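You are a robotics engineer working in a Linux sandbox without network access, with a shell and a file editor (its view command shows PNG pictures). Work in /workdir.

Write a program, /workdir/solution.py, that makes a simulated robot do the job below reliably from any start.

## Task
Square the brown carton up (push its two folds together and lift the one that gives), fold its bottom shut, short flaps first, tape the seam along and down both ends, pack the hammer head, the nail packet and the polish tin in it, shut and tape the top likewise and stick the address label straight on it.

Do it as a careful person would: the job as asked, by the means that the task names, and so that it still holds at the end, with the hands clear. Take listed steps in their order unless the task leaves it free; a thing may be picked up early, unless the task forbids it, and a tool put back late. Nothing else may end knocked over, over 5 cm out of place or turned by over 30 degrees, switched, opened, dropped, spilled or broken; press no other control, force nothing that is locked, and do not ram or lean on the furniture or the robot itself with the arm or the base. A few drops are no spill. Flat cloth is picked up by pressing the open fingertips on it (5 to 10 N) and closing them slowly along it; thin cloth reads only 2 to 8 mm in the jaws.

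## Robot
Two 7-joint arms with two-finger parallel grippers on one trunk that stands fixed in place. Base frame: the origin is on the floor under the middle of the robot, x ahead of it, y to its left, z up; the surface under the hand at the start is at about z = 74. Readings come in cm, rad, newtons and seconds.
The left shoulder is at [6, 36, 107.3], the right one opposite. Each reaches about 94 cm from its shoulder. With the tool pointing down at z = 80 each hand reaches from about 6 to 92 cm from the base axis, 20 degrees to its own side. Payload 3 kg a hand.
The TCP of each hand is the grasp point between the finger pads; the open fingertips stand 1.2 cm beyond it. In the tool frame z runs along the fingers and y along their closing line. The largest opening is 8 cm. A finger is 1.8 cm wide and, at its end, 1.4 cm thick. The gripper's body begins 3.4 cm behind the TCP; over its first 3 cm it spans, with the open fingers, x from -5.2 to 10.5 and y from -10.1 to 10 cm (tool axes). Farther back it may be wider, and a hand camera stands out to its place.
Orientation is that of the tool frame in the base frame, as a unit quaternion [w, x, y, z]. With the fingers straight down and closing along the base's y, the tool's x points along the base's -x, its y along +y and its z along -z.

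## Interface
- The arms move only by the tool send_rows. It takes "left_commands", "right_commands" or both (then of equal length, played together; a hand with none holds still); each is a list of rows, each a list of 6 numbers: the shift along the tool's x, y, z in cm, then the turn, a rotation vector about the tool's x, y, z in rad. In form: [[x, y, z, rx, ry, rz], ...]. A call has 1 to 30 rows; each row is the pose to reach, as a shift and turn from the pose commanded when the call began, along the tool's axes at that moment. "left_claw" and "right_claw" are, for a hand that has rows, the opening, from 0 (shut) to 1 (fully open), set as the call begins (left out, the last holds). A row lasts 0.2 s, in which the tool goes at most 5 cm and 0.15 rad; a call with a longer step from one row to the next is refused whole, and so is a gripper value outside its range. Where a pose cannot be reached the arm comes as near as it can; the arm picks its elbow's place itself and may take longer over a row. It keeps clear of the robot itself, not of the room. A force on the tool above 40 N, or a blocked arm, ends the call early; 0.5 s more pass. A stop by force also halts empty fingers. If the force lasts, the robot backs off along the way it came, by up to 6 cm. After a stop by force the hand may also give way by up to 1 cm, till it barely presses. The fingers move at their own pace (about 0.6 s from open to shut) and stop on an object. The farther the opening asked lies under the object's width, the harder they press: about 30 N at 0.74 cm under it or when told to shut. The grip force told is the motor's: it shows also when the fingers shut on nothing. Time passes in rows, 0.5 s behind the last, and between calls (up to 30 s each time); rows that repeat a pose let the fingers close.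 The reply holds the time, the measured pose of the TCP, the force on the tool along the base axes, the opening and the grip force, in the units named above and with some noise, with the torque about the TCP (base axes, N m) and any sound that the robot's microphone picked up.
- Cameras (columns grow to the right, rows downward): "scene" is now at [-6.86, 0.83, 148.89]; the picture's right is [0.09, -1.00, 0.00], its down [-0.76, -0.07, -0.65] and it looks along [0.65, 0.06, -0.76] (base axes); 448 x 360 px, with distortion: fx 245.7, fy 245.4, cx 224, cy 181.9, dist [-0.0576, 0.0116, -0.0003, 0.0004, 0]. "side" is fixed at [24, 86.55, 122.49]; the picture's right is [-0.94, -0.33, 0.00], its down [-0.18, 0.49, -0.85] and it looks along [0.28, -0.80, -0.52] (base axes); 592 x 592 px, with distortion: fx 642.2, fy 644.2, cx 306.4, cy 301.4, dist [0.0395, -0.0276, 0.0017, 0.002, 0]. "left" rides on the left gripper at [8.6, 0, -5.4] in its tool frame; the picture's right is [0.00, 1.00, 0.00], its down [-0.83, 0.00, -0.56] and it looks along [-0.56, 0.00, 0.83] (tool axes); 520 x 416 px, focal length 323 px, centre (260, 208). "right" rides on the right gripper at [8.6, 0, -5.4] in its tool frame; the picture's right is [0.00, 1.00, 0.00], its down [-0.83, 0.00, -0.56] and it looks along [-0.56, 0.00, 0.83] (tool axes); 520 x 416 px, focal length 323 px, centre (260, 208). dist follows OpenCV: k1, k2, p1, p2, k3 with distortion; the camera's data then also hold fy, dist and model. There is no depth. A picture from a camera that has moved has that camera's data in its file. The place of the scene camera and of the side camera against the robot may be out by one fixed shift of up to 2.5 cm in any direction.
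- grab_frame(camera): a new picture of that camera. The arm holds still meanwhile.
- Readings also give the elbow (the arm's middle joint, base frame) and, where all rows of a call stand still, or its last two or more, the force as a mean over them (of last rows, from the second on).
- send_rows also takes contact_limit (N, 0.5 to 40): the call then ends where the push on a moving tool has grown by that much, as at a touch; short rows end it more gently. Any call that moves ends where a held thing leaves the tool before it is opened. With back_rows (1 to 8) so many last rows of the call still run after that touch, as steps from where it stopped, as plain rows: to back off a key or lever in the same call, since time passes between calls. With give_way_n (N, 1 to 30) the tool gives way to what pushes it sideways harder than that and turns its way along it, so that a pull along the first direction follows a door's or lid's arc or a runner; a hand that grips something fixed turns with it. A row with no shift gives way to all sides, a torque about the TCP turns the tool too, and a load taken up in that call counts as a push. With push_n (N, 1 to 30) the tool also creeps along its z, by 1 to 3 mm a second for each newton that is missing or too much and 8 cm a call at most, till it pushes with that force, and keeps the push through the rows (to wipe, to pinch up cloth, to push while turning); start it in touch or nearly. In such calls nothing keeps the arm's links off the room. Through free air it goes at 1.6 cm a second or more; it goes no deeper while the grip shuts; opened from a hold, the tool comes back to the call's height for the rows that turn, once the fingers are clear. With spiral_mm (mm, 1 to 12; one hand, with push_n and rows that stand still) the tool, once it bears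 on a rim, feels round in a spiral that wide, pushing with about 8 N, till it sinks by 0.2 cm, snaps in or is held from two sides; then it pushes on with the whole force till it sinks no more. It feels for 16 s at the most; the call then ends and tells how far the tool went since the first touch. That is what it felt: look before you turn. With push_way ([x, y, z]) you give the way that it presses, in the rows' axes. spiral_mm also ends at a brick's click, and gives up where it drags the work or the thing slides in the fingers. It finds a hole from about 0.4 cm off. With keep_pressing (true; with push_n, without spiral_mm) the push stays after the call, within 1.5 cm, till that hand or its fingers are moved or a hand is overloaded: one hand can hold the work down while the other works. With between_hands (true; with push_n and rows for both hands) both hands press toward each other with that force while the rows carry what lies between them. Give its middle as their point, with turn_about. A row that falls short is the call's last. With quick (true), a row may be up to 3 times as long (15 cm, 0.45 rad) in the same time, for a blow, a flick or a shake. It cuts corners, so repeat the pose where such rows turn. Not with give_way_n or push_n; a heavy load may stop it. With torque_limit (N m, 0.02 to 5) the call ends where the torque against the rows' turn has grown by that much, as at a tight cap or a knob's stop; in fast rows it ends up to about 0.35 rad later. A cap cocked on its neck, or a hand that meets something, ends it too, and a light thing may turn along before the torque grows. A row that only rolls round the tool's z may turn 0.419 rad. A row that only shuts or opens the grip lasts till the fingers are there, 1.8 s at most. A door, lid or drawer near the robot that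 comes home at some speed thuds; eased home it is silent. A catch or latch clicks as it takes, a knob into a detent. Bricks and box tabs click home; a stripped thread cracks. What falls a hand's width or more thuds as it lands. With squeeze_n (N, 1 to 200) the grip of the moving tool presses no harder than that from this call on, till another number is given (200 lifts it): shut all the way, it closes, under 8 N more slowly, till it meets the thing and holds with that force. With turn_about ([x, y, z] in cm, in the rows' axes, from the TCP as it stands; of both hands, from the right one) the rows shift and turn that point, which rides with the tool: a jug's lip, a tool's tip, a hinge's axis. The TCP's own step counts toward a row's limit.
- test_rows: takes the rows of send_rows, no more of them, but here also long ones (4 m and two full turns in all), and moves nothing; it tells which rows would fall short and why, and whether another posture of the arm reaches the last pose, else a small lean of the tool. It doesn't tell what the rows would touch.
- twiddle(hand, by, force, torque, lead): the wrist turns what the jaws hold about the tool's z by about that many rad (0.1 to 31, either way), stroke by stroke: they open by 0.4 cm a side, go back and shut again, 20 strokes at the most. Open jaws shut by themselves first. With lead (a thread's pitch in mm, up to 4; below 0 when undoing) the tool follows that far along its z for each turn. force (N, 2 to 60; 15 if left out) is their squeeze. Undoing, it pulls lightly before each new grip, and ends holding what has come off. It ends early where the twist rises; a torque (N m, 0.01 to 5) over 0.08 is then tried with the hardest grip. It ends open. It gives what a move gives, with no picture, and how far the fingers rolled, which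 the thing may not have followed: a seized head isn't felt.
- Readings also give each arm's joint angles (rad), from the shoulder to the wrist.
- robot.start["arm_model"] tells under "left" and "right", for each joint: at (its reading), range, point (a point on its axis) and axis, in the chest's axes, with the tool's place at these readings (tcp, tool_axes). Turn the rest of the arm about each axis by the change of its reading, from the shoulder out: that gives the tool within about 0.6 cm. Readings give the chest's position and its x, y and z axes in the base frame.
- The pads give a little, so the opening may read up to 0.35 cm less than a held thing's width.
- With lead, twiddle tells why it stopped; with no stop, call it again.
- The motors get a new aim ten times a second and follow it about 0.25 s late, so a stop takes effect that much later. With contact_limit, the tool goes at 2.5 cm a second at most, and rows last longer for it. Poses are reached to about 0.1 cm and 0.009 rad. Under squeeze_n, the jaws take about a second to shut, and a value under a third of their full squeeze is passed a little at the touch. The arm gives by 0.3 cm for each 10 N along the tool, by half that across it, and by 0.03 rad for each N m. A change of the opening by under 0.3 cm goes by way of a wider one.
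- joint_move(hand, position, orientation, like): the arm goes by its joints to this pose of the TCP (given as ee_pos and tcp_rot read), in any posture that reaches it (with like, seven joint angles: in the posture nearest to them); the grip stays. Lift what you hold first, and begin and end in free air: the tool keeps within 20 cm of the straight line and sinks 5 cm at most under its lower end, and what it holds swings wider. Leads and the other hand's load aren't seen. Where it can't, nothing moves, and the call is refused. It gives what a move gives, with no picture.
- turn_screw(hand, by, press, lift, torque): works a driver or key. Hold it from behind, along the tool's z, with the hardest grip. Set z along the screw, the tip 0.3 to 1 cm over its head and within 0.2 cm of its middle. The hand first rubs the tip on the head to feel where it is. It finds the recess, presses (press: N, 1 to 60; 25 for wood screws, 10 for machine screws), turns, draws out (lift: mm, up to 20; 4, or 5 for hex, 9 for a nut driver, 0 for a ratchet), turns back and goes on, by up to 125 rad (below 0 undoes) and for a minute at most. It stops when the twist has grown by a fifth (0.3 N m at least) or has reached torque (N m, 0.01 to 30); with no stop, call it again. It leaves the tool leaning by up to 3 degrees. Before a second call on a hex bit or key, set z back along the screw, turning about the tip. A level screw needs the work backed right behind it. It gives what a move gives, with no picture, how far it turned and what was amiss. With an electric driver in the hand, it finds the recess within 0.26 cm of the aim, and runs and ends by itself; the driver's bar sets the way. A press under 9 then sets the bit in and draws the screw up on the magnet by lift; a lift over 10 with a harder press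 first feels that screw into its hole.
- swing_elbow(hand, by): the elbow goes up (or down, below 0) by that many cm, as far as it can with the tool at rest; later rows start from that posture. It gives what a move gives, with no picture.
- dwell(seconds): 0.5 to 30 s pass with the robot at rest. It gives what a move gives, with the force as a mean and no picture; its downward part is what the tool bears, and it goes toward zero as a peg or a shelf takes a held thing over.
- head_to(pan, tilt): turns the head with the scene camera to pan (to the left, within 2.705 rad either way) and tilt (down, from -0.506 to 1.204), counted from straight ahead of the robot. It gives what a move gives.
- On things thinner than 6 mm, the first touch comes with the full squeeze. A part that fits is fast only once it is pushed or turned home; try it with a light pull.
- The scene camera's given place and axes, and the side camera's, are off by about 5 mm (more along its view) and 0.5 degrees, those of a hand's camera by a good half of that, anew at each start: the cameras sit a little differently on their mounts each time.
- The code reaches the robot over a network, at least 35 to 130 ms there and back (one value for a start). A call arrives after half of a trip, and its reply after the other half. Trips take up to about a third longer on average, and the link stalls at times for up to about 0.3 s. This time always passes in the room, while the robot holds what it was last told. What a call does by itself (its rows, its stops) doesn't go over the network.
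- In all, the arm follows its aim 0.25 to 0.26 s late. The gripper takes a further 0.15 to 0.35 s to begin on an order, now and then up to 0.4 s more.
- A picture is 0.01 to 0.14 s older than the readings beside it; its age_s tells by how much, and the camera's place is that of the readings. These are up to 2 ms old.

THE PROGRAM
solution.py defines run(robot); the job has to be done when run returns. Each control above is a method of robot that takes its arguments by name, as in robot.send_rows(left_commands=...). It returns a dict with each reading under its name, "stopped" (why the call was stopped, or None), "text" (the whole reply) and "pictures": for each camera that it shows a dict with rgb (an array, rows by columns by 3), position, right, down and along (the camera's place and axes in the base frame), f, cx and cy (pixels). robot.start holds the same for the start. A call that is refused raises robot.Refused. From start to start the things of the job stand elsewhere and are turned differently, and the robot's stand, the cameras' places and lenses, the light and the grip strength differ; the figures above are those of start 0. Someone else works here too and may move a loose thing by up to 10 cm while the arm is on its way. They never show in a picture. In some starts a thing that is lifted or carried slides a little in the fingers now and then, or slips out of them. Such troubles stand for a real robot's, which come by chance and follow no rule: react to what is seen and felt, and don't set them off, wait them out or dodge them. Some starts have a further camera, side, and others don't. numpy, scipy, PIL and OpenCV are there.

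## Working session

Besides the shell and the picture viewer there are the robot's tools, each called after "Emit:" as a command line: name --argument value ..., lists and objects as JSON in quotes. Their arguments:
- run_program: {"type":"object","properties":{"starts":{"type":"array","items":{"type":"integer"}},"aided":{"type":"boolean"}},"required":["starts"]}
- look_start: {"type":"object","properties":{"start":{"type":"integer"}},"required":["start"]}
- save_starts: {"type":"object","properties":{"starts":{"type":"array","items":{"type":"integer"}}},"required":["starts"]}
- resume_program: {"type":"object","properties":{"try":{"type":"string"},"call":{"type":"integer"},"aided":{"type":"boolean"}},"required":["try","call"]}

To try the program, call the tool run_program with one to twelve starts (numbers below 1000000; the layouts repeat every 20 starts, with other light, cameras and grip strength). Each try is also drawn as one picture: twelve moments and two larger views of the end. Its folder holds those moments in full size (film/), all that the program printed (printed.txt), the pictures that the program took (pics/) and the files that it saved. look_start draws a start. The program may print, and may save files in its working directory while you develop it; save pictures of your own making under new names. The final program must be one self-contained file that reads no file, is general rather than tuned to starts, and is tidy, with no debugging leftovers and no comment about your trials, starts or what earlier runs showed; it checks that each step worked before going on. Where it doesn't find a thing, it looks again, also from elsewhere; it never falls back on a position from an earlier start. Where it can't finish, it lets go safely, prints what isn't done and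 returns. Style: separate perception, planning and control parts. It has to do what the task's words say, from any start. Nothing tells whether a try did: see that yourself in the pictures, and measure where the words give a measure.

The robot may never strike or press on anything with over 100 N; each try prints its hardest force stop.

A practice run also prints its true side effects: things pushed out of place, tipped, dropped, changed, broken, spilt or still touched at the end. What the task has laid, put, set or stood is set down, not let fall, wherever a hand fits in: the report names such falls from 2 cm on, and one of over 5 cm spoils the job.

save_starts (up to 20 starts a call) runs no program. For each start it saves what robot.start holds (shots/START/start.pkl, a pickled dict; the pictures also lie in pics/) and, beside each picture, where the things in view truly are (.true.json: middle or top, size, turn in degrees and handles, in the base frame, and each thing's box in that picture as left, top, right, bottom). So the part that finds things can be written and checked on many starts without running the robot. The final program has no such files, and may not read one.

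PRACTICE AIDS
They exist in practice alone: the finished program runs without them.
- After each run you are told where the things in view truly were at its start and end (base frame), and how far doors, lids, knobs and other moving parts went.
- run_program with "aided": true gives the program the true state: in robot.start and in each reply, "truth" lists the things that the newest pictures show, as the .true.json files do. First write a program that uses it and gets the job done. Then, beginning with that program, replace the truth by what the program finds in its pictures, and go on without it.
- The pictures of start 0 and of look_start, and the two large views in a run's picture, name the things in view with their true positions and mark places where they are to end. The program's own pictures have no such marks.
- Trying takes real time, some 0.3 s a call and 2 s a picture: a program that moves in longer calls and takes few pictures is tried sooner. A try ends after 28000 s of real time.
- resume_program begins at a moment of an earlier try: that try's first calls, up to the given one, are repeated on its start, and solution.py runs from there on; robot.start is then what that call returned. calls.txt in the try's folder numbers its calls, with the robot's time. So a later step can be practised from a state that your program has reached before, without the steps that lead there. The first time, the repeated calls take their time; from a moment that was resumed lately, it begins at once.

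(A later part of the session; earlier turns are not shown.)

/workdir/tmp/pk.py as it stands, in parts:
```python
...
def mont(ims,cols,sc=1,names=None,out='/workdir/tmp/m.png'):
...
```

Emit:
run_program --starts '[120,121,122,125,126,129,130,139]' --aided true

```text
start 120: the program ran to its end; ended at 625 s after 212 calls; force stops 0; side effects: none; picture: runs/070_start120/film.png
truly, at the start (base frame, cm): brown carton middle [51.0, 19.0, 74.2], turned -90.0 degrees; hammer head middle [41.1, 45.2, 75.5], turned -103.0 degrees; brown carton inside top [47.0, 19.0, 81.3], turned -90.0 degrees; nail packet middle [50.7, 35.5, 75.4], turned -49.0 degrees; polish tin middle [45.3, -30.5, 75.6], turned -61.0 degrees; address label middle [61.3, 43.0, 81.5], turned -90.0 degrees; brown carton back top flap middle [59.1, 5.0, 75.1], turned to 0.0 degrees (shut 90.0, open 0.0); brown carton back wall middle [51.0, 5.0, 75.1], turned to 178.0 degrees (shut 90.0, open 0.0); red tape gun middle [57.4, -16.6, 76.9], turned 10.0 degrees; brown carton back bottom flap middle [42.9, 5.0, 75.1], turned to 0.0 degrees (shut 90.0, open 0.0); brown carton front top flap middle [59.1, 19.0, 74.2], turned to 0.0 degrees (shut 90.0, open 0.0); brown carton left top flap middle [58.7, 22.0, 74.8], turned to 0.0 degrees (shut 90.0, open 0.0); brown carton left wall middle [51.0, 22.0, 74.8], turned to 2.0 degrees (shut 90.0, open 0.0); leaflet middle [85.9, 12.0, 87.3], turned -90.0 degrees; brown carton front bottom flap middle [42.9, 19.0, 74.2], turned to 0.0 degrees (shut 90.0, open 0.0); label feeder middle [65.1, 43.0, 77.7], turned -90.0 degrees
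truly, at the end (base frame, cm): brown carton middle [44.6, 16.5, 85.6], turned 43.0 degrees; hammer head middle [41.1, 45.2, 75.5], turned -103.0 degrees; brown carton inside top [39.7, 21.8, 89.6], turned 43.0 degrees; nail packet middle [50.8, 52.5, 75.4], turned -49.0 degrees; polish tin middle [45.3, -30.5, 75.6], turned -61.0 degrees; address label middle [61.3, 43.0, 81.5], turned -90.0 degrees; brown carton front bottom flap middle [42.6, 18.6, 92.4], turned to 53.1 degrees (shut 90.0, open 0.0); brown carton back bottom flap middle [37.2, 25.4, 92.4], turned to 53.1 degrees (shut 90.0, open 0.0); brown carton right bottom flap middle [44.6, 26.6, 89.5], turned to 95.3 degrees (shut 90.0, open 0.0); brown carton back wall middle [35.2, 27.4, 85.6], turned to 92.8 degrees (shut 90.0, open 0.0); brown carton right wall middle [47.3, 29.0, 85.6], turned to 87.2 degrees (shut 90.0, open 0.0); brown carton left bottom flap middle [35.2, 17.3, 89.4], turned to 96.2 degrees (shut 90.0, open 0.0); brown carton front top flap middle [44.6, 16.5, 77.5], turned to -0.1 degrees (shut 90.0, open 0.0); brown carton left wall middle [32.4, 15.0, 85.6], turned to 87.2 degrees (shut 90.0, open 0.0); brown carton right top flap middle [47.3, 28.9, 77.9], turned to -0.0 degrees (shut 90.0, open 0.0); brown carton back top flap middle [35.3, 27.4, 77.5], turned to 0.9 degrees (shut 90.0, open 0.0)
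truly, parts that move: brown carton back top flap turns from 90 (shut) to 0 (open) degrees: 0 at the start, -0.3 to 0.9 on the way, 0.9 at the end; brown carton back wall turns from 90 (shut) to 0 (open) degrees: 178 at the start, 45 to 178 on the way, 92.8 at the end; brown carton back bottom flap turns from 90 (shut) to 0 (open) degrees: 0 at the start, -0.4 to 90.5 on the way, 53.1 at the end; brown carton front top flap turns from 90 (shut) to 0 (open) degrees: 0 at the start, -0.2 to 1 on the way, -0.1 at the end; brown carton left top flap turns from 90 (shut) to 0 (open) degrees: 0 at the start, 0 to 0 on the way, 0 at the end; brown carton left wall turns from 90 (shut) to 0 (open) degrees: 2 at the start, 2 to 135 on the way, 87.2 at the end; brown carton front bottom flap turns from 90 (shut) to 0 (open) degrees: 0 at the start, 0 to 90.5 on the way, 53.1 at the end; brown carton left bottom flap turns from 90 (shut) to 0 (open) degrees: 0 at the start, 0 to 158.8 on the way, 96.2 at the end
call 109 Trying to shut and tape the bottom: DROPPED.
call 141 Trying to shut and tape the bottom: there is no free place for the tape gun.
call 189 Trying to shut and tape the bottom: an arm fell short.
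call 212 shut and tape the bottom an arm fell short

start 121: the program ran to its end; ended at 493 s after 147 calls; force stops 0; side effects: none; picture: runs/070_start121/film.png
truly, at the start (base frame, cm): brown carton middle [53.3, 20.3, 74.2], turned -109.0 degrees; hammer head middle [37.8, 51.4, 75.5], turned 45.0 degrees; brown carton inside top [49.6, 21.6, 81.3], turned -109.0 degrees; nail packet middle [39.7, 41.4, 75.4], turned 92.0 degrees; polish tin middle [43.8, -34.0, 75.6], turned -21.0 degrees; address label middle [56.3, 43.0, 81.5], turned -90.0 degrees; brown carton back top flap middle [56.5, 4.4, 75.1], turned to 0.0 degrees (shut 90.0, open 0.0); brown carton back wall middle [48.8, 7.0, 75.1], turned to 178.0 degrees (shut 90.0, open 0.0); red tape gun middle [52.4, -16.6, 76.9], turned 10.0 degrees; label feeder middle [60.1, 43.0, 77.7], turned -90.0 degrees; brown carton right bottom flap middle [40.5, 6.7, 74.4], turned to -0.0 degrees (shut 90.0, open 0.0); brown carton back bottom flap middle [41.1, 9.7, 75.1], turned to 0.0 degrees (shut 90.0, open 0.0); brown carton left bottom flap middle [47.0, 25.6, 74.8], turned to 0.0 degrees (shut 90.0, open 0.0); brown carton front top flap middle [61.0, 17.6, 74.2], turned to 0.0 degrees (shut 90.0, open 0.0); brown carton front bottom flap middle [45.6, 22.9, 74.2], turned to 0.0 degrees (shut 90.0, open 0.0); leaflet middle [80.9, 12.0, 87.3], turned -90.0 degrees
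truly, at the end (base frame, cm): brown carton middle [50.0, 6.0, 85.6], turned 7.0 degrees; hammer head middle [37.8, 51.4, 75.5], turned 45.0 degrees; brown carton inside top [49.1, 13.1, 89.6], turned 7.0 degrees; nail packet middle [39.7, 41.4, 75.4], turned 92.0 degrees; polish tin middle [43.8, -34.0, 75.6], turned -21.0 degrees; address label middle [56.3, 43.0, 81.5], turned -90.0 degrees; brown carton back bottom flap middle [49.2, 17.4, 92.3], turned to 53.3 degrees (shut 90.0, open 0.0); brown carton right bottom flap middle [56.0, 14.1, 89.5], turned to 95.5 degrees (shut 90.0, open 0.0); brown carton right wall middle [59.5, 14.5, 85.6], turned to 87.3 degrees (shut 90.0, open 0.0); brown carton front bottom flap middle [49.7, 8.8, 92.3], turned to 53.3 degrees (shut 90.0, open 0.0); brown carton back wall middle [48.8, 20.3, 85.6], turned to 92.7 degrees (shut 90.0, open 0.0); brown carton left bottom flap middle [42.9, 12.1, 89.6], turned to 94.4 degrees (shut 90.0, open 0.0); brown carton right top flap middle [59.5, 14.4, 77.9], turned to 0.1 degrees (shut 90.0, open 0.0); leaflet middle [84.9, 14.5, 87.3], turned -86.0 degrees; label feeder middle [60.1, 43.0, 77.7], turned -90.0 degrees; brown carton back top flap middle [48.8, 20.2, 77.5], turned to 1.3 degrees (shut 90.0, open 0.0)
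truly, parts that move: brown carton back top flap turns from 90 (shut) to 0 (open) degrees: 0 at the start, 0 to 1.4 on the way, 1.3 at the end; brown carton back wall turns from 90 (shut) to 0 (open) degrees: 178 at the start, 45 to 178 on the way, 92.7 at the end; brown carton right bottom flap turns from 90 (shut) to 0 (open) degrees: -0 at the start, -0 to 157.5 on the way, 95.5 at the end; brown carton back bottom flap turns from 90 (shut) to 0 (open) degrees: 0 at the start, -0.4 to 90.5 on the way, 53.3 at the end; brown carton left bottom flap turns from 90 (shut) to 0 (open) degrees: 0 at the start, 0 to 155.7 on the way, 94.4 at the end; brown carton front top flap turns from 90 (shut) to 0 (open) degrees: 0 at the start, -0.4 to 0.7 on the way, -0.3 at the end; brown carton front bottom flap turns from 90 (shut) to 0 (open) degrees: 0 at the start, 0 to 90.5 on the way, 53.3 at the end; brown carton left wall turns from 90 (shut) to 0 (open) degrees: 2 at the start, 2 to 135 on the way, 87.3 at the end
call 99 Trying to shut and tape the bottom: DROPPED.
call 115 Trying to shut and tape the bottom: there is no free place for the tape gun.
call 131 Trying to shut and tape the bottom: there is no free place for the tape gun.
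call 147 shut and tape the bottom there is no free place for the tape gun

start 122: the program ran to its end; ended at 521 s after 157 calls; force stops 0; side effects: none; picture: runs/070_start122/film.png
truly, at the start (base frame, cm): brown carton middle [51.8, 13.1, 74.2], turned -85.0 degrees; hammer head middle [43.3, 37.7, 75.5], turned -65.0 degrees; brown carton inside top [47.8, 12.7, 81.3], turned -85.0 degrees; nail packet middle [52.8, 40.8, 75.4], turned -106.0 degrees; polish tin middle [55.4, -39.0, 75.6], turned 10.0 degrees; address label middle [62.0, 38.4, 81.5], turned -93.0 degrees; label feeder middle [65.8, 38.2, 77.7], turned -93.0 degrees; brown carton back bottom flap middle [44.8, -1.5, 75.1], turned to 0.0 degrees (shut 90.0, open 0.0); brown carton back wall middle [52.9, -0.9, 75.1], turned to 178.0 degrees (shut 90.0, open 0.0); brown carton left wall middle [51.5, 16.1, 74.8], turned to 2.0 degrees (shut 90.0, open 0.0); brown carton left bottom flap middle [43.8, 15.4, 74.8], turned to 0.0 degrees (shut 90.0, open 0.0); brown carton left top flap middle [59.2, 16.7, 74.8], turned to 0.0 degrees (shut 90.0, open 0.0); brown carton front bottom flap middle [43.7, 12.4, 74.2], turned to 0.0 degrees (shut 90.0, open 0.0); brown carton back top flap middle [61.0, -0.2, 75.1], turned to 0.0 degrees (shut 90.0, open 0.0); brown carton front top flap middle [59.9, 13.7, 74.2], turned to 0.0 degrees (shut 90.0, open 0.0); red tape gun middle [62.4, -21.6, 76.9], turned 10.0 degrees
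truly, at the end (base frame, cm): brown carton middle [56.5, 2.3, 85.6], turned 3.0 degrees; hammer head middle [43.3, 37.7, 75.5], turned -65.0 degrees; brown carton inside top [56.1, 9.5, 89.6], turned 3.0 degrees; nail packet middle [46.5, 47.1, 75.4], turned -106.0 degrees; polish tin middle [55.4, -39.0, 75.6], turned 10.0 degrees; address label middle [62.0, 38.4, 81.5], turned -93.0 degrees; brown carton back bottom flap middle [56.5, 13.8, 92.3], turned to 53.3 degrees (shut 90.0, open 0.0); brown carton right bottom flap middle [63.0, 10.0, 89.5], turned to 94.4 degrees (shut 90.0, open 0.0); brown carton front bottom flap middle [56.3, 5.2, 92.3], turned to 53.3 degrees (shut 90.0, open 0.0); brown carton back wall middle [56.4, 16.7, 85.6], turned to 92.7 degrees (shut 90.0, open 0.0); brown carton right wall middle [66.6, 10.0, 85.6], turned to 87.3 degrees (shut 90.0, open 0.0); brown carton left bottom flap middle [49.8, 9.0, 89.4], turned to 96.9 degrees (shut 90.0, open 0.0); label feeder middle [65.8, 38.2, 77.7], turned -93.0 degrees; brown carton left wall middle [46.3, 9.0, 85.6], turned to 87.3 degrees (shut 90.0, open 0.0); brown carton back top flap middle [56.4, 16.6, 77.5], turned to 0.9 degrees (shut 90.0, open 0.0); brown carton right top flap middle [66.6, 10.0, 77.9], turned to -0.0 degrees (shut 90.0, open 0.0)
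truly, parts that move: brown carton back bottom flap turns from 90 (shut) to 0 (open) degrees: 0 at the start, 0 to 90.4 on the way, 53.3 at the end; brown carton back wall turns from 90 (shut) to 0 (open) degrees: 178 at the start, 45 to 178 on the way, 92.7 at the end; brown carton left wall turns from 90 (shut) to 0 (open) degrees: 2 at the start, 2 to 135 on the way, 87.3 at the end; brown carton left bottom flap turns from 90 (shut) to 0 (open) degrees: 0 at the start, 0 to 159.7 on the way, 96.9 at the end; brown carton left top flap turns from 90 (shut) to 0 (open) degrees: 0 at the start, 0 to 0 on the way, 0 at the end; brown carton front bottom flap turns from 90 (shut) to 0 (open) degrees: 0 at the start, 0 to 90.5 on the way, 53.3 at the end; brown carton back top flap turns from 90 (shut) to 0 (open) degrees: 0 at the start, -0.7 to 1.2 on the way, 0.9 at the end; brown carton front top flap turns from 90 (shut) to 0 (open) degrees: 0 at the start, -0.7 to 1.6 on the way, -0.3 at the end
call 108 Trying to shut and tape the bottom: DROPPED.
call 125 Trying to shut and tape the bottom: there is no free place for the tape gun.
call 141 Trying to shut and tape the bottom: there is no free place for the tape gun.
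call 157 shut and tape the bottom there is no free place for the tape gun

start 125: the program ran to its end; ended at 546 s after 178 calls; force stops 0; side effects: none; picture: runs/070_start125/film.png
truly, at the start (base frame, cm): brown carton middle [56.0, 24.0, 74.2], turned -90.0 degrees; hammer head middle [73.4, 35.5, 75.5], turned -161.0 degrees; brown carton inside top [52.0, 24.0, 81.3], turned -90.0 degrees; nail packet middle [56.1, 49.8, 75.4], turned 142.0 degrees; polish tin middle [55.4, -30.3, 75.6], turned -51.0 degrees; address label middle [66.3, 48.0, 81.5], turned -90.0 degrees; brown carton right bottom flap middle [48.3, 7.0, 74.4], turned to -0.0 degrees (shut 90.0, open 0.0); brown carton back bottom flap middle [47.9, 10.0, 75.1], turned to 0.0 degrees (shut 90.0, open 0.0); red tape gun middle [62.4, -11.6, 76.9], turned 10.0 degrees; label feeder middle [70.1, 48.0, 77.7], turned -90.0 degrees; brown carton back wall middle [56.0, 10.0, 75.1], turned to 178.0 degrees (shut 90.0, open 0.0); brown carton left bottom flap middle [48.3, 27.0, 74.8], turned to 0.0 degrees (shut 90.0, open 0.0); brown carton left wall middle [56.0, 27.0, 74.8], turned to 2.0 degrees (shut 90.0, open 0.0); brown carton back top flap middle [64.1, 10.0, 75.1], turned to 0.0 degrees (shut 90.0, open 0.0); brown carton front bottom flap middle [47.9, 24.0, 74.2], turned to 0.0 degrees (shut 90.0, open 0.0); brown carton left top flap middle [63.7, 27.0, 74.8], turned to 0.0 degrees (shut 90.0, open 0.0)
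truly, at the end (base frame, cm): brown carton middle [53.1, 9.4, 85.6], turned 8.0 degrees; hammer head middle [73.8, 28.9, 75.5], turned -158.0 degrees; brown carton inside top [52.1, 16.5, 89.6], turned 8.0 degrees; nail packet middle [54.6, 52.3, 75.4], turned 142.0 degrees; polish tin middle [55.4, -30.3, 75.6], turned -51.0 degrees; address label middle [66.3, 48.0, 81.5], turned -90.0 degrees; brown carton back bottom flap middle [52.1, 20.8, 92.3], turned to 53.3 degrees (shut 90.0, open 0.0); brown carton right bottom flap middle [58.9, 17.7, 89.5], turned to 95.2 degrees (shut 90.0, open 0.0); brown carton front bottom flap middle [52.7, 12.2, 92.3], turned to 53.3 degrees (shut 90.0, open 0.0); brown carton right wall middle [62.5, 18.0, 85.6], turned to 87.3 degrees (shut 90.0, open 0.0); brown carton back wall middle [51.7, 23.7, 85.6], turned to 92.7 degrees (shut 90.0, open 0.0); brown carton left bottom flap middle [45.9, 15.4, 89.5], turned to 95.8 degrees (shut 90.0, open 0.0); brown carton right top flap middle [62.5, 18.0, 77.9], turned to 0.0 degrees (shut 90.0, open 0.0); brown carton left wall middle [42.3, 15.0, 85.6], turned to 87.3 degrees (shut 90.0, open 0.0); brown carton back top flap middle [51.7, 23.6, 77.5], turned to 1.4 degrees (shut 90.0, open 0.0); brown carton front top flap middle [53.1, 9.4, 77.5], turned to -0.5 degrees (shut 90.0, open 0.0)
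truly, parts that move: brown carton right bottom flap turns from 90 (shut) to 0 (open) degrees: -0 at the start, -0 to 157.6 on the way, 95.2 at the end; brown carton back bottom flap turns from 90 (shut) to 0 (open) degrees: 0 at the start, 0 to 90.5 on the way, 53.3 at the end; brown carton back wall turns from 90 (shut) to 0 (open) degrees: 178 at the start, 45 to 178 on the way, 92.7 at the end; brown carton left bottom flap turns from 90 (shut) to 0 (open) degrees: 0 at the start, 0 to 157.8 on the way, 95.8 at the end; brown carton left wall turns from 90 (shut) to 0 (open) degrees: 2 at the start, 2 to 135 on the way, 87.3 at the end; brown carton back top flap turns from 90 (shut) to 0 (open) degrees: 0 at the start, -0.2 to 1.5 on the way, 1.4 at the end; brown carton front bottom flap turns from 90 (shut) to 0 (open) degrees: 0 at the start, 0 to 90.5 on the way, 53.3 at the end; brown carton left top flap turns from 90 (shut) to 0 (open) degrees: 0 at the start, 0 to 0 on the way, 0 at the end
call 130 Trying to shut and tape the bottom: DROPPED.
call 146 Trying to shut and tape the bottom: there is no free place for the tape gun.
call 162 Trying to shut and tape the bottom: there is no free place for the tape gun.
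call 178 shut and tape the bottom there is no free place for the tape gun

start 126: the program ran to its end; ended at 790 s after 252 calls; force stops 3, the hardest at 40 N; side effects: order carton back bottom is still touched; order carton front bottom is still touched; picture: runs/070_start126/film.png
truly, at the start (base frame, cm): brown carton middle [36.9, 21.8, 74.2], turned -63.0 degrees; hammer head middle [42.8, 55.1, 75.5], turned 115.0 degrees; brown carton inside top [33.4, 20.0, 81.3], turned -63.0 degrees; nail packet middle [44.6, 40.7, 75.4], turned -75.0 degrees; polish tin middle [34.3, -32.4, 75.6], turned 46.0 degrees; address label middle [53.7, 49.3, 81.5], turned -79.0 degrees; brown carton back wall middle [43.3, 9.3, 75.1], turned to 178.0 degrees (shut 90.0, open 0.0); brown carton back top flap middle [50.5, 13.1, 75.1], turned to 0.0 degrees (shut 90.0, open 0.0); brown carton back bottom flap middle [36.1, 5.6, 75.1], turned to 0.0 degrees (shut 90.0, open 0.0); red tape gun middle [47.4, -11.6, 76.9], turned 10.0 degrees; brown carton front top flap middle [44.1, 25.5, 74.2], turned to 0.0 degrees (shut 90.0, open 0.0); brown carton left wall middle [35.5, 24.5, 74.8], turned to 2.0 degrees (shut 90.0, open 0.0); brown carton front bottom flap middle [29.7, 18.1, 74.2], turned to 0.0 degrees (shut 90.0, open 0.0); brown carton left top flap middle [42.4, 28.0, 74.8], turned to 0.0 degrees (shut 90.0, open 0.0); brown carton left bottom flap middle [28.6, 20.9, 74.8], turned to 0.0 degrees (shut 90.0, open 0.0); label feeder middle [57.4, 50.0, 77.7], turned -79.0 degrees
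truly, at the end (base frame, cm): brown carton middle [49.5, 9.1, 85.6], turned 15.0 degrees; hammer head middle [45.4, 59.5, 75.5], turned 114.0 degrees; brown carton inside top [47.6, 16.1, 89.6], turned 15.0 degrees; nail packet middle [37.2, 53.5, 75.4], turned -75.0 degrees; polish tin middle [34.3, -32.4, 75.6], turned 46.0 degrees; address label middle [53.7, 49.3, 81.5], turned -79.0 degrees; brown carton left bottom flap middle [41.5, 14.3, 89.5], turned to 95.0 degrees (shut 90.0, open 0.0); brown carton left wall middle [38.1, 13.6, 85.6], turned to 87.5 degrees (shut 90.0, open 0.0); brown carton front bottom flap middle [48.5, 12.6, 90.2], turned to 90.5 degrees (shut 90.0, open 0.0); brown carton back bottom flap middle [47.3, 19.7, 90.2], turned to 90.5 degrees (shut 90.0, open 0.0); brown carton back wall middle [46.4, 23.2, 85.6], turned to 92.5 degrees (shut 90.0, open 0.0); brown carton right bottom flap middle [54.3, 18.0, 89.5], turned to 94.6 degrees (shut 90.0, open 0.0); brown carton left top flap middle [38.1, 13.6, 77.9], turned to 0.0 degrees (shut 90.0, open 0.0); brown carton front top flap middle [49.4, 9.2, 77.5], turned to 1.2 degrees (shut 90.0, open 0.0); brown carton back top flap middle [46.4, 23.2, 77.5], turned to 0.1 degrees (shut 90.0, open 0.0); brown carton right wall middle [57.8, 18.8, 85.6], turned to 87.5 degrees (shut 90.0, open 0.0)
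truly, parts that move: brown carton back wall turns from 90 (shut) to 0 (open) degrees: 178 at the start, 45 to 178 on the way, 92.5 at the end; brown carton back top flap turns from 90 (shut) to 0 (open) degrees: 0 at the start, -0.6 to 1.3 on the way, 0.1 at the end; brown carton back bottom flap turns from 90 (shut) to 0 (open) degrees: 0 at the start, -0.1 to 90.5 on the way, 90.5 at the end; brown carton front top flap turns from 90 (shut) to 0 (open) degrees: 0 at the start, -1.2 to 1.7 on the way, 1.2 at the end; brown carton left wall turns from 90 (shut) to 0 (open) degrees: 2 at the start, 2 to 135 on the way, 87.5 at the end; brown carton front bottom flap turns from 90 (shut) to 0 (open) degrees: 0 at the start, 0 to 90.5 on the way, 90.5 at the end; brown carton left top flap turns from 90 (shut) to 0 (open) degrees: 0 at the start, 0 to 0 on the way, 0 at the end; brown carton left bottom flap turns from 90 (shut) to 0 (open) degrees: 0 at the start, 0 to 156.9 on the way, 95 at the end
call 164 Trying to shut and tape the bottom: DROPPED.
call 193 Trying to shut and tape the bottom: there is no free place for the tape gun.
call 222 Trying to shut and tape the bottom: there is no free place for the tape gun.
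call 252 shut and tape the bottom there is no free place for the tape gun

start 129: the program ran to its end; ended at 459 s after 157 calls; force stops 0; side effects: none; picture: runs/070_start129/film.png
truly, at the start (base frame, cm): brown carton middle [51.0, 19.0, 74.2], turned -90.0 degrees; hammer head middle [37.1, 41.7, 75.5], turned -105.0 degrees; brown carton inside top [47.0, 19.0, 81.3], turned -90.0 degrees; nail packet middle [50.7, 42.7, 75.4], turned 149.0 degrees; polish tin middle [36.3, -18.7, 75.6], turned 102.0 degrees; address label middle [61.3, 43.0, 81.5], turned -90.0 degrees; brown carton back top flap middle [59.1, 5.0, 75.1], turned to 0.0 degrees (shut 90.0, open 0.0); red tape gun middle [57.4, -16.6, 76.9], turned 10.0 degrees; brown carton back wall middle [51.0, 5.0, 75.1], turned to 178.0 degrees (shut 90.0, open 0.0); brown carton back bottom flap middle [42.9, 5.0, 75.1], turned to 0.0 degrees (shut 90.0, open 0.0); brown carton front top flap middle [59.1, 19.0, 74.2], turned to 0.0 degrees (shut 90.0, open 0.0); leaflet middle [85.9, 12.0, 87.3], turned -90.0 degrees; brown carton left top flap middle [58.7, 22.0, 74.8], turned to 0.0 degrees (shut 90.0, open 0.0); brown carton left wall middle [51.0, 22.0, 74.8], turned to 2.0 degrees (shut 90.0, open 0.0); label feeder middle [65.1, 43.0, 77.7], turned -90.0 degrees; brown carton front bottom flap middle [42.9, 19.0, 74.2], turned to 0.0 degrees (shut 90.0, open 0.0)
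truly, at the end (base frame, cm): brown carton middle [51.4, 8.2, 85.6], turned 11.0 degrees; hammer head middle [39.7, 45.9, 75.5], turned -105.0 degrees; brown carton inside top [50.0, 15.3, 89.6], turned 11.0 degrees; nail packet middle [50.7, 42.7, 75.4], turned 149.0 degrees; polish tin middle [36.3, -18.7, 75.6], turned 102.0 degrees; address label middle [61.3, 43.0, 81.5], turned -90.0 degrees; brown carton back bottom flap middle [49.8, 19.6, 92.3], turned to 53.3 degrees (shut 90.0, open 0.0); brown carton right bottom flap middle [56.8, 16.8, 89.5], turned to 95.3 degrees (shut 90.0, open 0.0); brown carton right wall middle [60.3, 17.3, 85.6], turned to 87.2 degrees (shut 90.0, open 0.0); brown carton front bottom flap middle [50.9, 11.0, 92.3], turned to 53.3 degrees (shut 90.0, open 0.0); brown carton back wall middle [49.3, 22.4, 85.6], turned to 92.8 degrees (shut 90.0, open 0.0); brown carton left bottom flap middle [43.9, 13.9, 89.5], turned to 94.9 degrees (shut 90.0, open 0.0); brown carton right top flap middle [60.3, 17.3, 77.9], turned to -0.0 degrees (shut 90.0, open 0.0); brown carton back top flap middle [49.3, 22.4, 77.5], turned to 0.9 degrees (shut 90.0, open 0.0); brown carton left wall middle [40.4, 13.4, 85.6], turned to 87.2 degrees (shut 90.0, open 0.0); red tape gun middle [58.6, 4.3, 78.9], turned 6.0 degrees
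truly, parts that move: brown carton back top flap turns from 90 (shut) to 0 (open) degrees: 0 at the start, -0.2 to 0.9 on the way, 0.9 at the end; brown carton back wall turns from 90 (shut) to 0 (open) degrees: 178 at the start, 45 to 178 on the way, 92.8 at the end; brown carton back bottom flap turns from 90 (shut) to 0 (open) degrees: 0 at the start, -0.2 to 90.5 on the way, 53.3 at the end; brown carton front top flap turns from 90 (shut) to 0 (open) degrees: 0 at the start, 0 to 1.2 on the way, 0.1 at the end; brown carton left top flap turns from 90 (shut) to 0 (open) degrees: 0 at the start, 0 to 0 on the way, 0 at the end; brown carton left wall turns from 90 (shut) to 0 (open) degrees: 2 at the start, 2 to 135 on the way, 87.2 at the end; brown carton front bottom flap turns from 90 (shut) to 0 (open) degrees: 0 at the start, 0 to 90.5 on the way, 53.3 at the end; brown carton left bottom flap turns from 90 (shut) to 0 (open) degrees: 0 at the start, 0 to 156.5 on the way, 94.9 at the end
call 109 Trying to shut and tape the bottom: DROPPED.
call 125 Trying to shut and tape the bottom: no hand gets at the tape gun.
call 141 Trying to shut and tape the bottom: no hand gets at the tape gun.
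call 157 shut and tape the bottom no hand gets at the tape gun

start 130: the program ran to its end; ended at 511 s after 176 calls; force stops 1, the hardest at 40 N; side effects: none; picture: runs/070_start130/film.png
truly, at the start (base frame, cm): brown carton middle [61.7, 11.2, 74.2], turned -67.0 degrees; hammer head middle [55.9, 28.3, 75.5], turned -169.0 degrees; brown carton inside top [58.0, 9.7, 81.3], turned -67.0 degrees; nail packet middle [64.5, 40.1, 75.4], turned 154.0 degrees; polish tin middle [60.2, -40.2, 75.6], turned -24.0 degrees; address label middle [80.0, 39.1, 81.5], turned -85.0 degrees; brown carton back bottom flap middle [59.6, -4.8, 75.1], turned to 0.0 degrees (shut 90.0, open 0.0); brown carton right bottom flap middle [61.1, -7.5, 74.4], turned to -0.0 degrees (shut 90.0, open 0.0); brown carton front bottom flap middle [54.2, 8.1, 74.2], turned to 0.0 degrees (shut 90.0, open 0.0); brown carton left bottom flap middle [53.4, 11.0, 74.8], turned to 0.0 degrees (shut 90.0, open 0.0); brown carton back wall middle [67.1, -1.7, 75.1], turned to 178.0 degrees (shut 90.0, open 0.0); brown carton right wall middle [68.3, -4.5, 74.4], turned to 2.0 degrees (shut 90.0, open 0.0); brown carton left wall middle [60.5, 14.0, 74.8], turned to 2.0 degrees (shut 90.0, open 0.0); brown carton left top flap middle [67.7, 17.0, 74.8], turned to 0.0 degrees (shut 90.0, open 0.0); brown carton back top flap middle [74.6, 1.4, 75.1], turned to 0.0 degrees (shut 90.0, open 0.0); brown carton right top flap middle [75.4, -1.5, 74.4], turned to -0.0 degrees (shut 90.0, open 0.0)
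truly, at the end (base frame, cm): brown carton middle [59.0, 4.6, 85.6], turned 3.0 degrees; hammer head middle [56.1, 43.3, 75.5], turned -170.0 degrees; brown carton inside top [58.7, 11.8, 89.6], turned 3.0 degrees; nail packet middle [70.0, 49.6, 75.4], turned 154.0 degrees; polish tin middle [60.2, -40.2, 75.6], turned -24.0 degrees; address label middle [80.0, 39.1, 81.5], turned -85.0 degrees; brown carton back bottom flap middle [59.1, 16.1, 92.3], turned to 53.3 degrees (shut 90.0, open 0.0); brown carton right bottom flap middle [65.6, 12.3, 89.5], turned to 94.6 degrees (shut 90.0, open 0.0); brown carton back wall middle [59.0, 19.0, 85.6], turned to 92.7 degrees (shut 90.0, open 0.0); brown carton front bottom flap middle [58.9, 7.5, 92.3], turned to 53.3 degrees (shut 90.0, open 0.0); brown carton left bottom flap middle [52.4, 11.3, 89.4], turned to 96.3 degrees (shut 90.0, open 0.0); brown carton right wall middle [69.2, 12.3, 85.6], turned to 87.3 degrees (shut 90.0, open 0.0); brown carton left wall middle [48.8, 11.3, 85.6], turned to 87.3 degrees (shut 90.0, open 0.0); brown carton back top flap middle [59.0, 18.9, 77.5], turned to 1.1 degrees (shut 90.0, open 0.0); brown carton right top flap middle [69.2, 12.3, 77.9], turned to -0.0 degrees (shut 90.0, open 0.0); brown carton front top flap middle [59.0, 4.6, 77.5], turned to 0.2 degrees (shut 90.0, open 0.0)
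truly, parts that move: brown carton back bottom flap turns from 90 (shut) to 0 (open) degrees: 0 at the start, -0.3 to 90.5 on the way, 53.3 at the end; brown carton right bottom flap turns from 90 (shut) to 0 (open) degrees: -0 at the start, -0 to 156 on the way, 94.6 at the end; brown carton front bottom flap turns from 90 (shut) to 0 (open) degrees: 0 at the start, 0 to 90.6 on the way, 53.3 at the end; brown carton left bottom flap turns from 90 (shut) to 0 (open) degrees: 0 at the start, 0 to 158.9 on the way, 96.3 at the end; brown carton back wall turns from 90 (shut) to 0 (open) degrees: 178 at the start, 45 to 178 on the way, 92.7 at the end; brown carton right wall turns from 90 (shut) to 0 (open) degrees: 2 at the start, 2 to 135 on the way, 87.3 at the end; brown carton left wall turns from 90 (shut) to 0 (open) degrees: 2 at the start, 2 to 135 on the way, 87.3 at the end; brown carton left top flap turns from 90 (shut) to 0 (open) degrees: 0 at the start, 0 to 0 on the way, 0 at the end
call 128 Trying to shut and tape the bottom: DROPPED.
call 144 Trying to shut and tape the bottom: no hand gets at the tape gun.
call 160 Trying to shut and tape the bottom: no hand gets at the tape gun.
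call 176 shut and tape the bottom no hand gets at the tape gun

start 139: the program ran to its end; ended at 749 s after 248 calls; force stops 2, the hardest at 40 N; side effects: none; picture: runs/070_start139/film.png
truly, at the start (base frame, cm): brown carton middle [41.0, 9.0, 74.2], turned -90.0 degrees; hammer head middle [37.8, 39.3, 75.5], turned -84.0 degrees; brown carton inside top [37.0, 9.0, 81.3], turned -90.0 degrees; nail packet middle [28.9, 25.2, 75.4], turned -84.0 degrees; polish tin middle [34.0, -46.2, 75.6], turned 94.0 degrees; address label middle [51.3, 33.0, 81.5], turned -90.0 degrees; label feeder middle [55.1, 33.0, 77.7], turned -90.0 degrees; brown carton back wall middle [41.0, -5.0, 75.1], turned to 178.0 degrees (shut 90.0, open 0.0); brown carton back bottom flap middle [32.9, -5.0, 75.1], turned to 0.0 degrees (shut 90.0, open 0.0); brown carton back top flap middle [49.1, -5.0, 75.1], turned to 0.0 degrees (shut 90.0, open 0.0); brown carton left top flap middle [48.7, 12.0, 74.8], turned to 0.0 degrees (shut 90.0, open 0.0); brown carton left wall middle [41.0, 12.0, 74.8], turned to 2.0 degrees (shut 90.0, open 0.0); brown carton left bottom flap middle [33.3, 12.0, 74.8], turned to 0.0 degrees (shut 90.0, open 0.0); brown carton front top flap middle [49.1, 9.0, 74.2], turned to 0.0 degrees (shut 90.0, open 0.0); brown carton front bottom flap middle [32.9, 9.0, 74.2], turned to 0.0 degrees (shut 90.0, open 0.0); red tape gun middle [47.4, -26.6, 76.9], turned 10.0 degrees
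truly, at the end (base frame, cm): brown carton middle [46.9, 1.1, 85.6], turned 6.0 degrees; hammer head middle [41.2, 42.8, 75.5], turned -84.0 degrees; brown carton inside top [46.1, 8.2, 89.6], turned 6.0 degrees; nail packet middle [28.9, 25.2, 75.4], turned -84.0 degrees; polish tin middle [40.9, -46.2, 75.6], turned 94.0 degrees; address label middle [51.3, 33.0, 81.5], turned -90.0 degrees; brown carton front bottom flap middle [46.6, 3.9, 92.3], turned to 53.3 degrees (shut 90.0, open 0.0); brown carton left bottom flap middle [39.8, 7.4, 89.6], turned to 93.8 degrees (shut 90.0, open 0.0); brown carton left wall middle [36.3, 7.2, 85.6], turned to 87.2 degrees (shut 90.0, open 0.0); brown carton back bottom flap middle [46.3, 12.6, 92.3], turned to 53.4 degrees (shut 90.0, open 0.0); brown carton right bottom flap middle [53.0, 9.1, 89.3], turned to 98.2 degrees (shut 90.0, open 0.0); red tape gun middle [28.5, -15.7, 76.9], turned -21.0 degrees; brown carton front top flap middle [46.9, 1.1, 77.5], turned to 0.8 degrees (shut 90.0, open 0.0); brown carton right wall middle [56.5, 9.4, 85.6], turned to 87.2 degrees (shut 90.0, open 0.0); brown carton left top flap middle [36.3, 7.2, 77.9], turned to 0.0 degrees (shut 90.0, open 0.0); brown carton back wall middle [46.0, 15.4, 85.6], turned to 92.8 degrees (shut 90.0, open 0.0)
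truly, parts that move: brown carton back wall turns from 90 (shut) to 0 (open) degrees: 178 at the start, 45 to 178 on the way, 92.8 at the end; brown carton back bottom flap turns from 90 (shut) to 0 (open) degrees: 0 at the start, -0.3 to 90.6 on the way, 53.4 at the end; brown carton back top flap turns from 90 (shut) to 0 (open) degrees: 0 at the start, -0.3 to 1.6 on the way, 0.5 at the end; brown carton left top flap turns from 90 (shut) to 0 (open) degrees: 0 at the start, 0 to 0 on the way, 0 at the end; brown carton left wall turns from 90 (shut) to 0 (open) degrees: 2 at the start, 2 to 135 on the way, 87.2 at the end; brown carton left bottom flap turns from 90 (shut) to 0 (open) degrees: 0 at the start, 0 to 154.9 on the way, 93.8 at the end; brown carton front top flap turns from 90 (shut) to 0 (open) degrees: 0 at the start, -0.6 to 1.3 on the way, 0.8 at the end; brown carton front bottom flap turns from 90 (shut) to 0 (open) degrees: 0 at the start, 0 to 90.5 on the way, 53.3 at the end
call 128 Trying to shut and tape the bottom: DROPPED.
call 176 Trying to shut and tape the bottom: a move was stopped (stopped in row 1 (left hand): the force on the tool passed its limit at 40 N (the readings are from after the stop); the commanded pose is now the measured one).
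call 179 Trying to shut and tape the bottom: a move was stopped (stopped in row 11 (right hand): the force on the tool passed its limit at 40 N (the readings are from after the stop); the commanded pose is now the measured one).
call 248 shut and tape the bottom a move was stopped (stopped in row 20 (right hand): the held thing left the tool; the commanded pose is now the measured one)
```

```bash
cd /workdir; for s in 120 121 122 125 126 129 130 139; do echo "#### $s $(grep '^== 6' runs/070_start$s/log.txt | cut -c28-)"; grep -E "GUN|TROUBLE|FORCE|passed its" runs/070_start$s/log.txt | grep -v DROPPED | sed -E "s/the force on the tool passed its limit.*measured one/FORCE/; s/\[[-0-9, ]{20,}\]//" | uniq | cut -c1-200 | head -7; done; python - <<'E'
import sys; sys.path.insert(0,'tmp')
from pk import *
ims=[];names=[]
for s in (120,121,122,125,126,129,130,139):
    f=sorted(glob.glob('runs/070_start%d/film/*'%s))
    ims.append(cv2.imread(f[-1])[...,::-1]); names.append(str(s))
print(f[-3:], ims[0].shape)
mont(ims,4,420/ims[0].shape[1],names)
E
```

```text
#### 120 om site (51.0,15.0,12.5)
   GUN (2, '(59.7,2.6,33.8)')  [1.61, 1.27] true [56.8, 0.2, 78.9] 32.0 90
   GUN (1, '(54.0,10.4,42.5)')  [1.75, 1.76] true [50.5, 8.6, 76.7] 43.0 176
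   TROUBLE there is no free place for the tape gun ['<lambda>', 'recover', 'right_gun', 'turn_gun_over', 'pick_up', 'approach', 'plan', 'clear_away', 'check']
   GUN (1, '(53.8,10.2,42.9)')  [1.56, 1.62] true [50.5, 8.6, 76.7] 43.0 176
   GUN (0, '(58.4,-16.5,10.6)')  [1.75, 1.49] true [58.3, -16.5, 76.9] 10.0 0
   TROUBLE an arm fell short ['shut_and_tape', 'shut_long_flaps', 'fold_long_flaps', 'travel', 'move', 'move']
   GUN (0, '(58.3,-16.5,10.6)')  [1.75, 1.49] true [58.3, -16.5, 76.9] 10.0 0
#### 121 om site (50.0,13.0,10.0)
   GUN (1, '(67.4,1.2,-91.3)')  [1.39, 1.54] true [68.3, 4.6, 76.7] -92.0 176
   TROUBLE there is no free place for the tape gun ['<lambda>', 'recover', 'right_gun', 'turn_gun_over', 'pick_up', 'approach', 'plan', 'clear_away', 'check']
   GUN (1, '(67.4,1.2,-91.3)')  [1.38, 1.53] true [68.3, 4.6, 76.7] -92.0 176
   TROUBLE there is no free place for the tape gun ['<lambda>', 'recover', 'right_gun', 'turn_gun_over', 'pick_up', 'approach', 'plan', 'clear_away', 'check']
   GUN (1, '(67.3,1.2,-91.3)')  [1.38, 1.54] true [68.3, 4.6, 76.7] -92.0 176
   TROUBLE there is no free place for the tape gun ['<lambda>', 'recover', 'right_gun', 'turn_gun_over', 'pick_up', 'approach', 'plan', 'clear_away', 'check']
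#### 122 om site (57.0,9.0,5.0)
   GUN (1, '(82.5,-0.7,-68.5)')  [1.58, 1.53] true [80.9, 3.0, 76.7] -74.0 176
   TROUBLE there is no free place for the tape gun ['<lambda>', 'recover', 'right_gun', 'turn_gun_over', 'pick_up', 'approach', 'plan', 'clear_away', 'check']
   GUN (1, '(82.6,-0.7,-68.5)')  [1.58, 1.53] true [80.9, 3.0, 76.7] -74.0 176
   TROUBLE there is no free place for the tape gun ['<lambda>', 'recover', 'right_gun', 'turn_gun_over', 'pick_up', 'approach', 'plan', 'clear_away', 'check']
   GUN (1, '(82.6,-0.7,-68.6)')  [1.6, 1.52] true [80.9, 3.0, 76.7] -74.0 176
   TROUBLE there is no free place for the tape gun ['<lambda>', 'recover', 'right_gun', 'turn_gun_over', 'pick_up', 'approach', 'plan', 'clear_away', 'check']
#### 125 om site (53.0,16.0,10.0)
   GUN (1, '(71.7,4.7,-102.5)')  [1.47, 1.57] true [73.5, 7.9, 76.7] -102.0 176
   TROUBLE there is no free place for the tape gun ['<lambda>', 'recover', 'right_gun', 'turn_gun_over', 'pick_up', 'approach', 'plan', 'clear_away', 'check']
   GUN (1, '(71.7,4.8,-102.5)')  [1.48, 1.57] true [73.5, 7.9, 76.7] -102.0 176
   TROUBLE there is no free place for the tape gun ['<lambda>', 'recover', 'right_gun', 'turn_gun_over', 'pick_up', 'approach', 'plan', 'clear_away', 'check']
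   GUN (1, '(71.7,4.7,-102.4)')  [1.47, 1.57] true [73.5, 7.9, 76.7] -102.0 176
   TROUBLE there is no free place for the tape gun ['<lambda>', 'recover', 'right_gun', 'turn_gun_over', 'pick_up', 'approach', 'plan', 'clear_away', 'check']
#### 126 om site (49.0,16.0,15.0)
20 s2 send   L[42.9 55.3 4.2] F[0.5 -0.7 0.1] T0.02 w0.65 stopped in row 2 (left hand): FORCE ['stopped in row 2 (left hand): the force on the tool passed its limit at 40 N (the readings are from afte
30 s2 send   L[42.9 55.5 4.2] F[-1.  0.1 -0.5] T0.02 w0.62 stopped in row 2 (left hand): FORCE ['stopped in row 2 (left hand): the force on the tool passed its limit at 40 N (the readings are from aft
40 s2 send   L[42.9 55.6 4.2] F[0. 0. 0.5] T0.06 w0.51 stopped in row 2 (left hand): FORCE ['stopped in row 2 (left hand): the force on the tool passed its limit at 40 N (the readings are from after t
   GUN (0, '(63.4,18.9,-66.0)')  [1.63, 1.46] true [63.2, 18.6, 76.9] -67.0 0
   TROUBLE there is no free place for the tape gun ['shut_and_tape', 'run_gun', 'take_gun', 'pick_up', 'approach', 'plan', 'clear_away', 'check']
   GUN (0, '(63.4,18.8,-66.1)')  [1.65, 1.45] true [63.2, 18.6, 76.9] -67.0 0
   TROUBLE there is no free place for the tape gun ['shut_and_tape', 'run_gun', 'take_gun', 'pick_up', 'approach', 'plan', 'clear_away', 'check']
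#### 129 om site (51.0,15.0,12.5)
   GUN (2, '(62.4,4.9,6.6)')  [1.72, 1.12] true [58.6, 4.3, 78.9] 6.0 90
   TROUBLE no hand gets at the tape gun ['<lambda>', 'recover', 'right_gun', 'topple_gun', 'approach', 'check']
   GUN (2, '(62.5,5.0,6.7)')  [1.71, 1.11] true [58.6, 4.3, 78.9] 6.0 90
   TROUBLE no hand gets at the tape gun ['<lambda>', 'recover', 'right_gun', 'topple_gun', 'approach', 'check']
   GUN (2, '(62.5,4.9,6.2)')  [1.71, 1.11] true [58.6, 4.3, 78.9] 6.0 90
   TROUBLE no hand gets at the tape gun ['<lambda>', 'recover', 'right_gun', 'topple_gun', 'approach', 'check']
#### 130 om site (60.0,11.0,2.5)
29 s2 send   L[55.6 29.  4.2] F[-0.7 -0.8 1.8] T0.05 w0.57 stopped in row 3 (left hand): FORCE ['stopped in row 3 (left hand): the force on the tool passed its limit at 40 N (the readings are from aft
   GUN (2, '(82.8,7.3,-104.3)')  [1.64, 1.06] true [72.4, -21.6, 76.9] 10.0 0
   TROUBLE no hand gets at the tape gun ['<lambda>', 'recover', 'right_gun', 'topple_gun', 'approach', 'check']
   GUN (2, '(82.9,7.2,-103.4)')  [1.64, 1.06] true [72.4, -21.6, 76.9] 10.0 0
   TROUBLE no hand gets at the tape gun ['<lambda>', 'recover', 'right_gun', 'topple_gun', 'approach', 'check']
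   GUN (2, '(82.8,7.2,-103.7)')  [1.64, 1.06] true [72.4, -21.6, 76.9] 10.0 0
   TROUBLE no hand gets at the tape gun ['<lambda>', 'recover', 'right_gun', 'topple_gun', 'approach', 'check']
#### 139 om site (47.0,8.0,7.5)
   GUN (0, '(47.0,-14.4,-22.2)')  [1.73, 1.42] true [47.0, -14.5, 76.9] -23.0 0
176 s6 send   L[-6.7 -0.1 17.9] F[-0.3 0.2 8.8] T0.06 w6.43 R[ 3.4 -25.6 33.4] F[-0. -0.4 -0.9] T0.04 w7.99 stopped in row 1 (left hand): FORCE ['heard: thud', 'stopped in row 1 (left hand): the force
   TROUBLE a move was stopped (stopped in row 1 (left hand): FORCE) ['shut_and_tape', 'run_gun', 'tape_far_end', 'grip', 'go', 'move', 'move']
179 s6 send c  L[-6.7 -0. 18.2] F[-1.3 0.4 4.5] T0.05 w6.50 R[-6.3 -36.7  1.4] F[-0.4 -0.9 0.2] T0.03 w7.99 stopped in row 11 (right hand): FORCE ['stopped in row 11 (right hand): the force on the too
   TROUBLE a move was stopped (stopped in row 11 (right hand): FORCE) ['<lambda>', 'recover', 'let_go', 'free_hand', 'put_back', 'set_down', 'touch', 'go', 'move', 'move']
   GUN (1, '(56.5,-13.9,-33.0)')  [1.5, 1.59] true [53.9, -11.1, 76.7] -33.0 176
   GUN (1, '(54.4,-21.0,-34.5)')  [1.53, 1.47] true [52.2, -18.3, 76.7] -34.0 176
['runs/070_start139/film/09_502s.png', 'runs/070_start139/film/10_647s.png', 'runs/070_start139/film/11_749s.png'] (400, 640, 3)
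```

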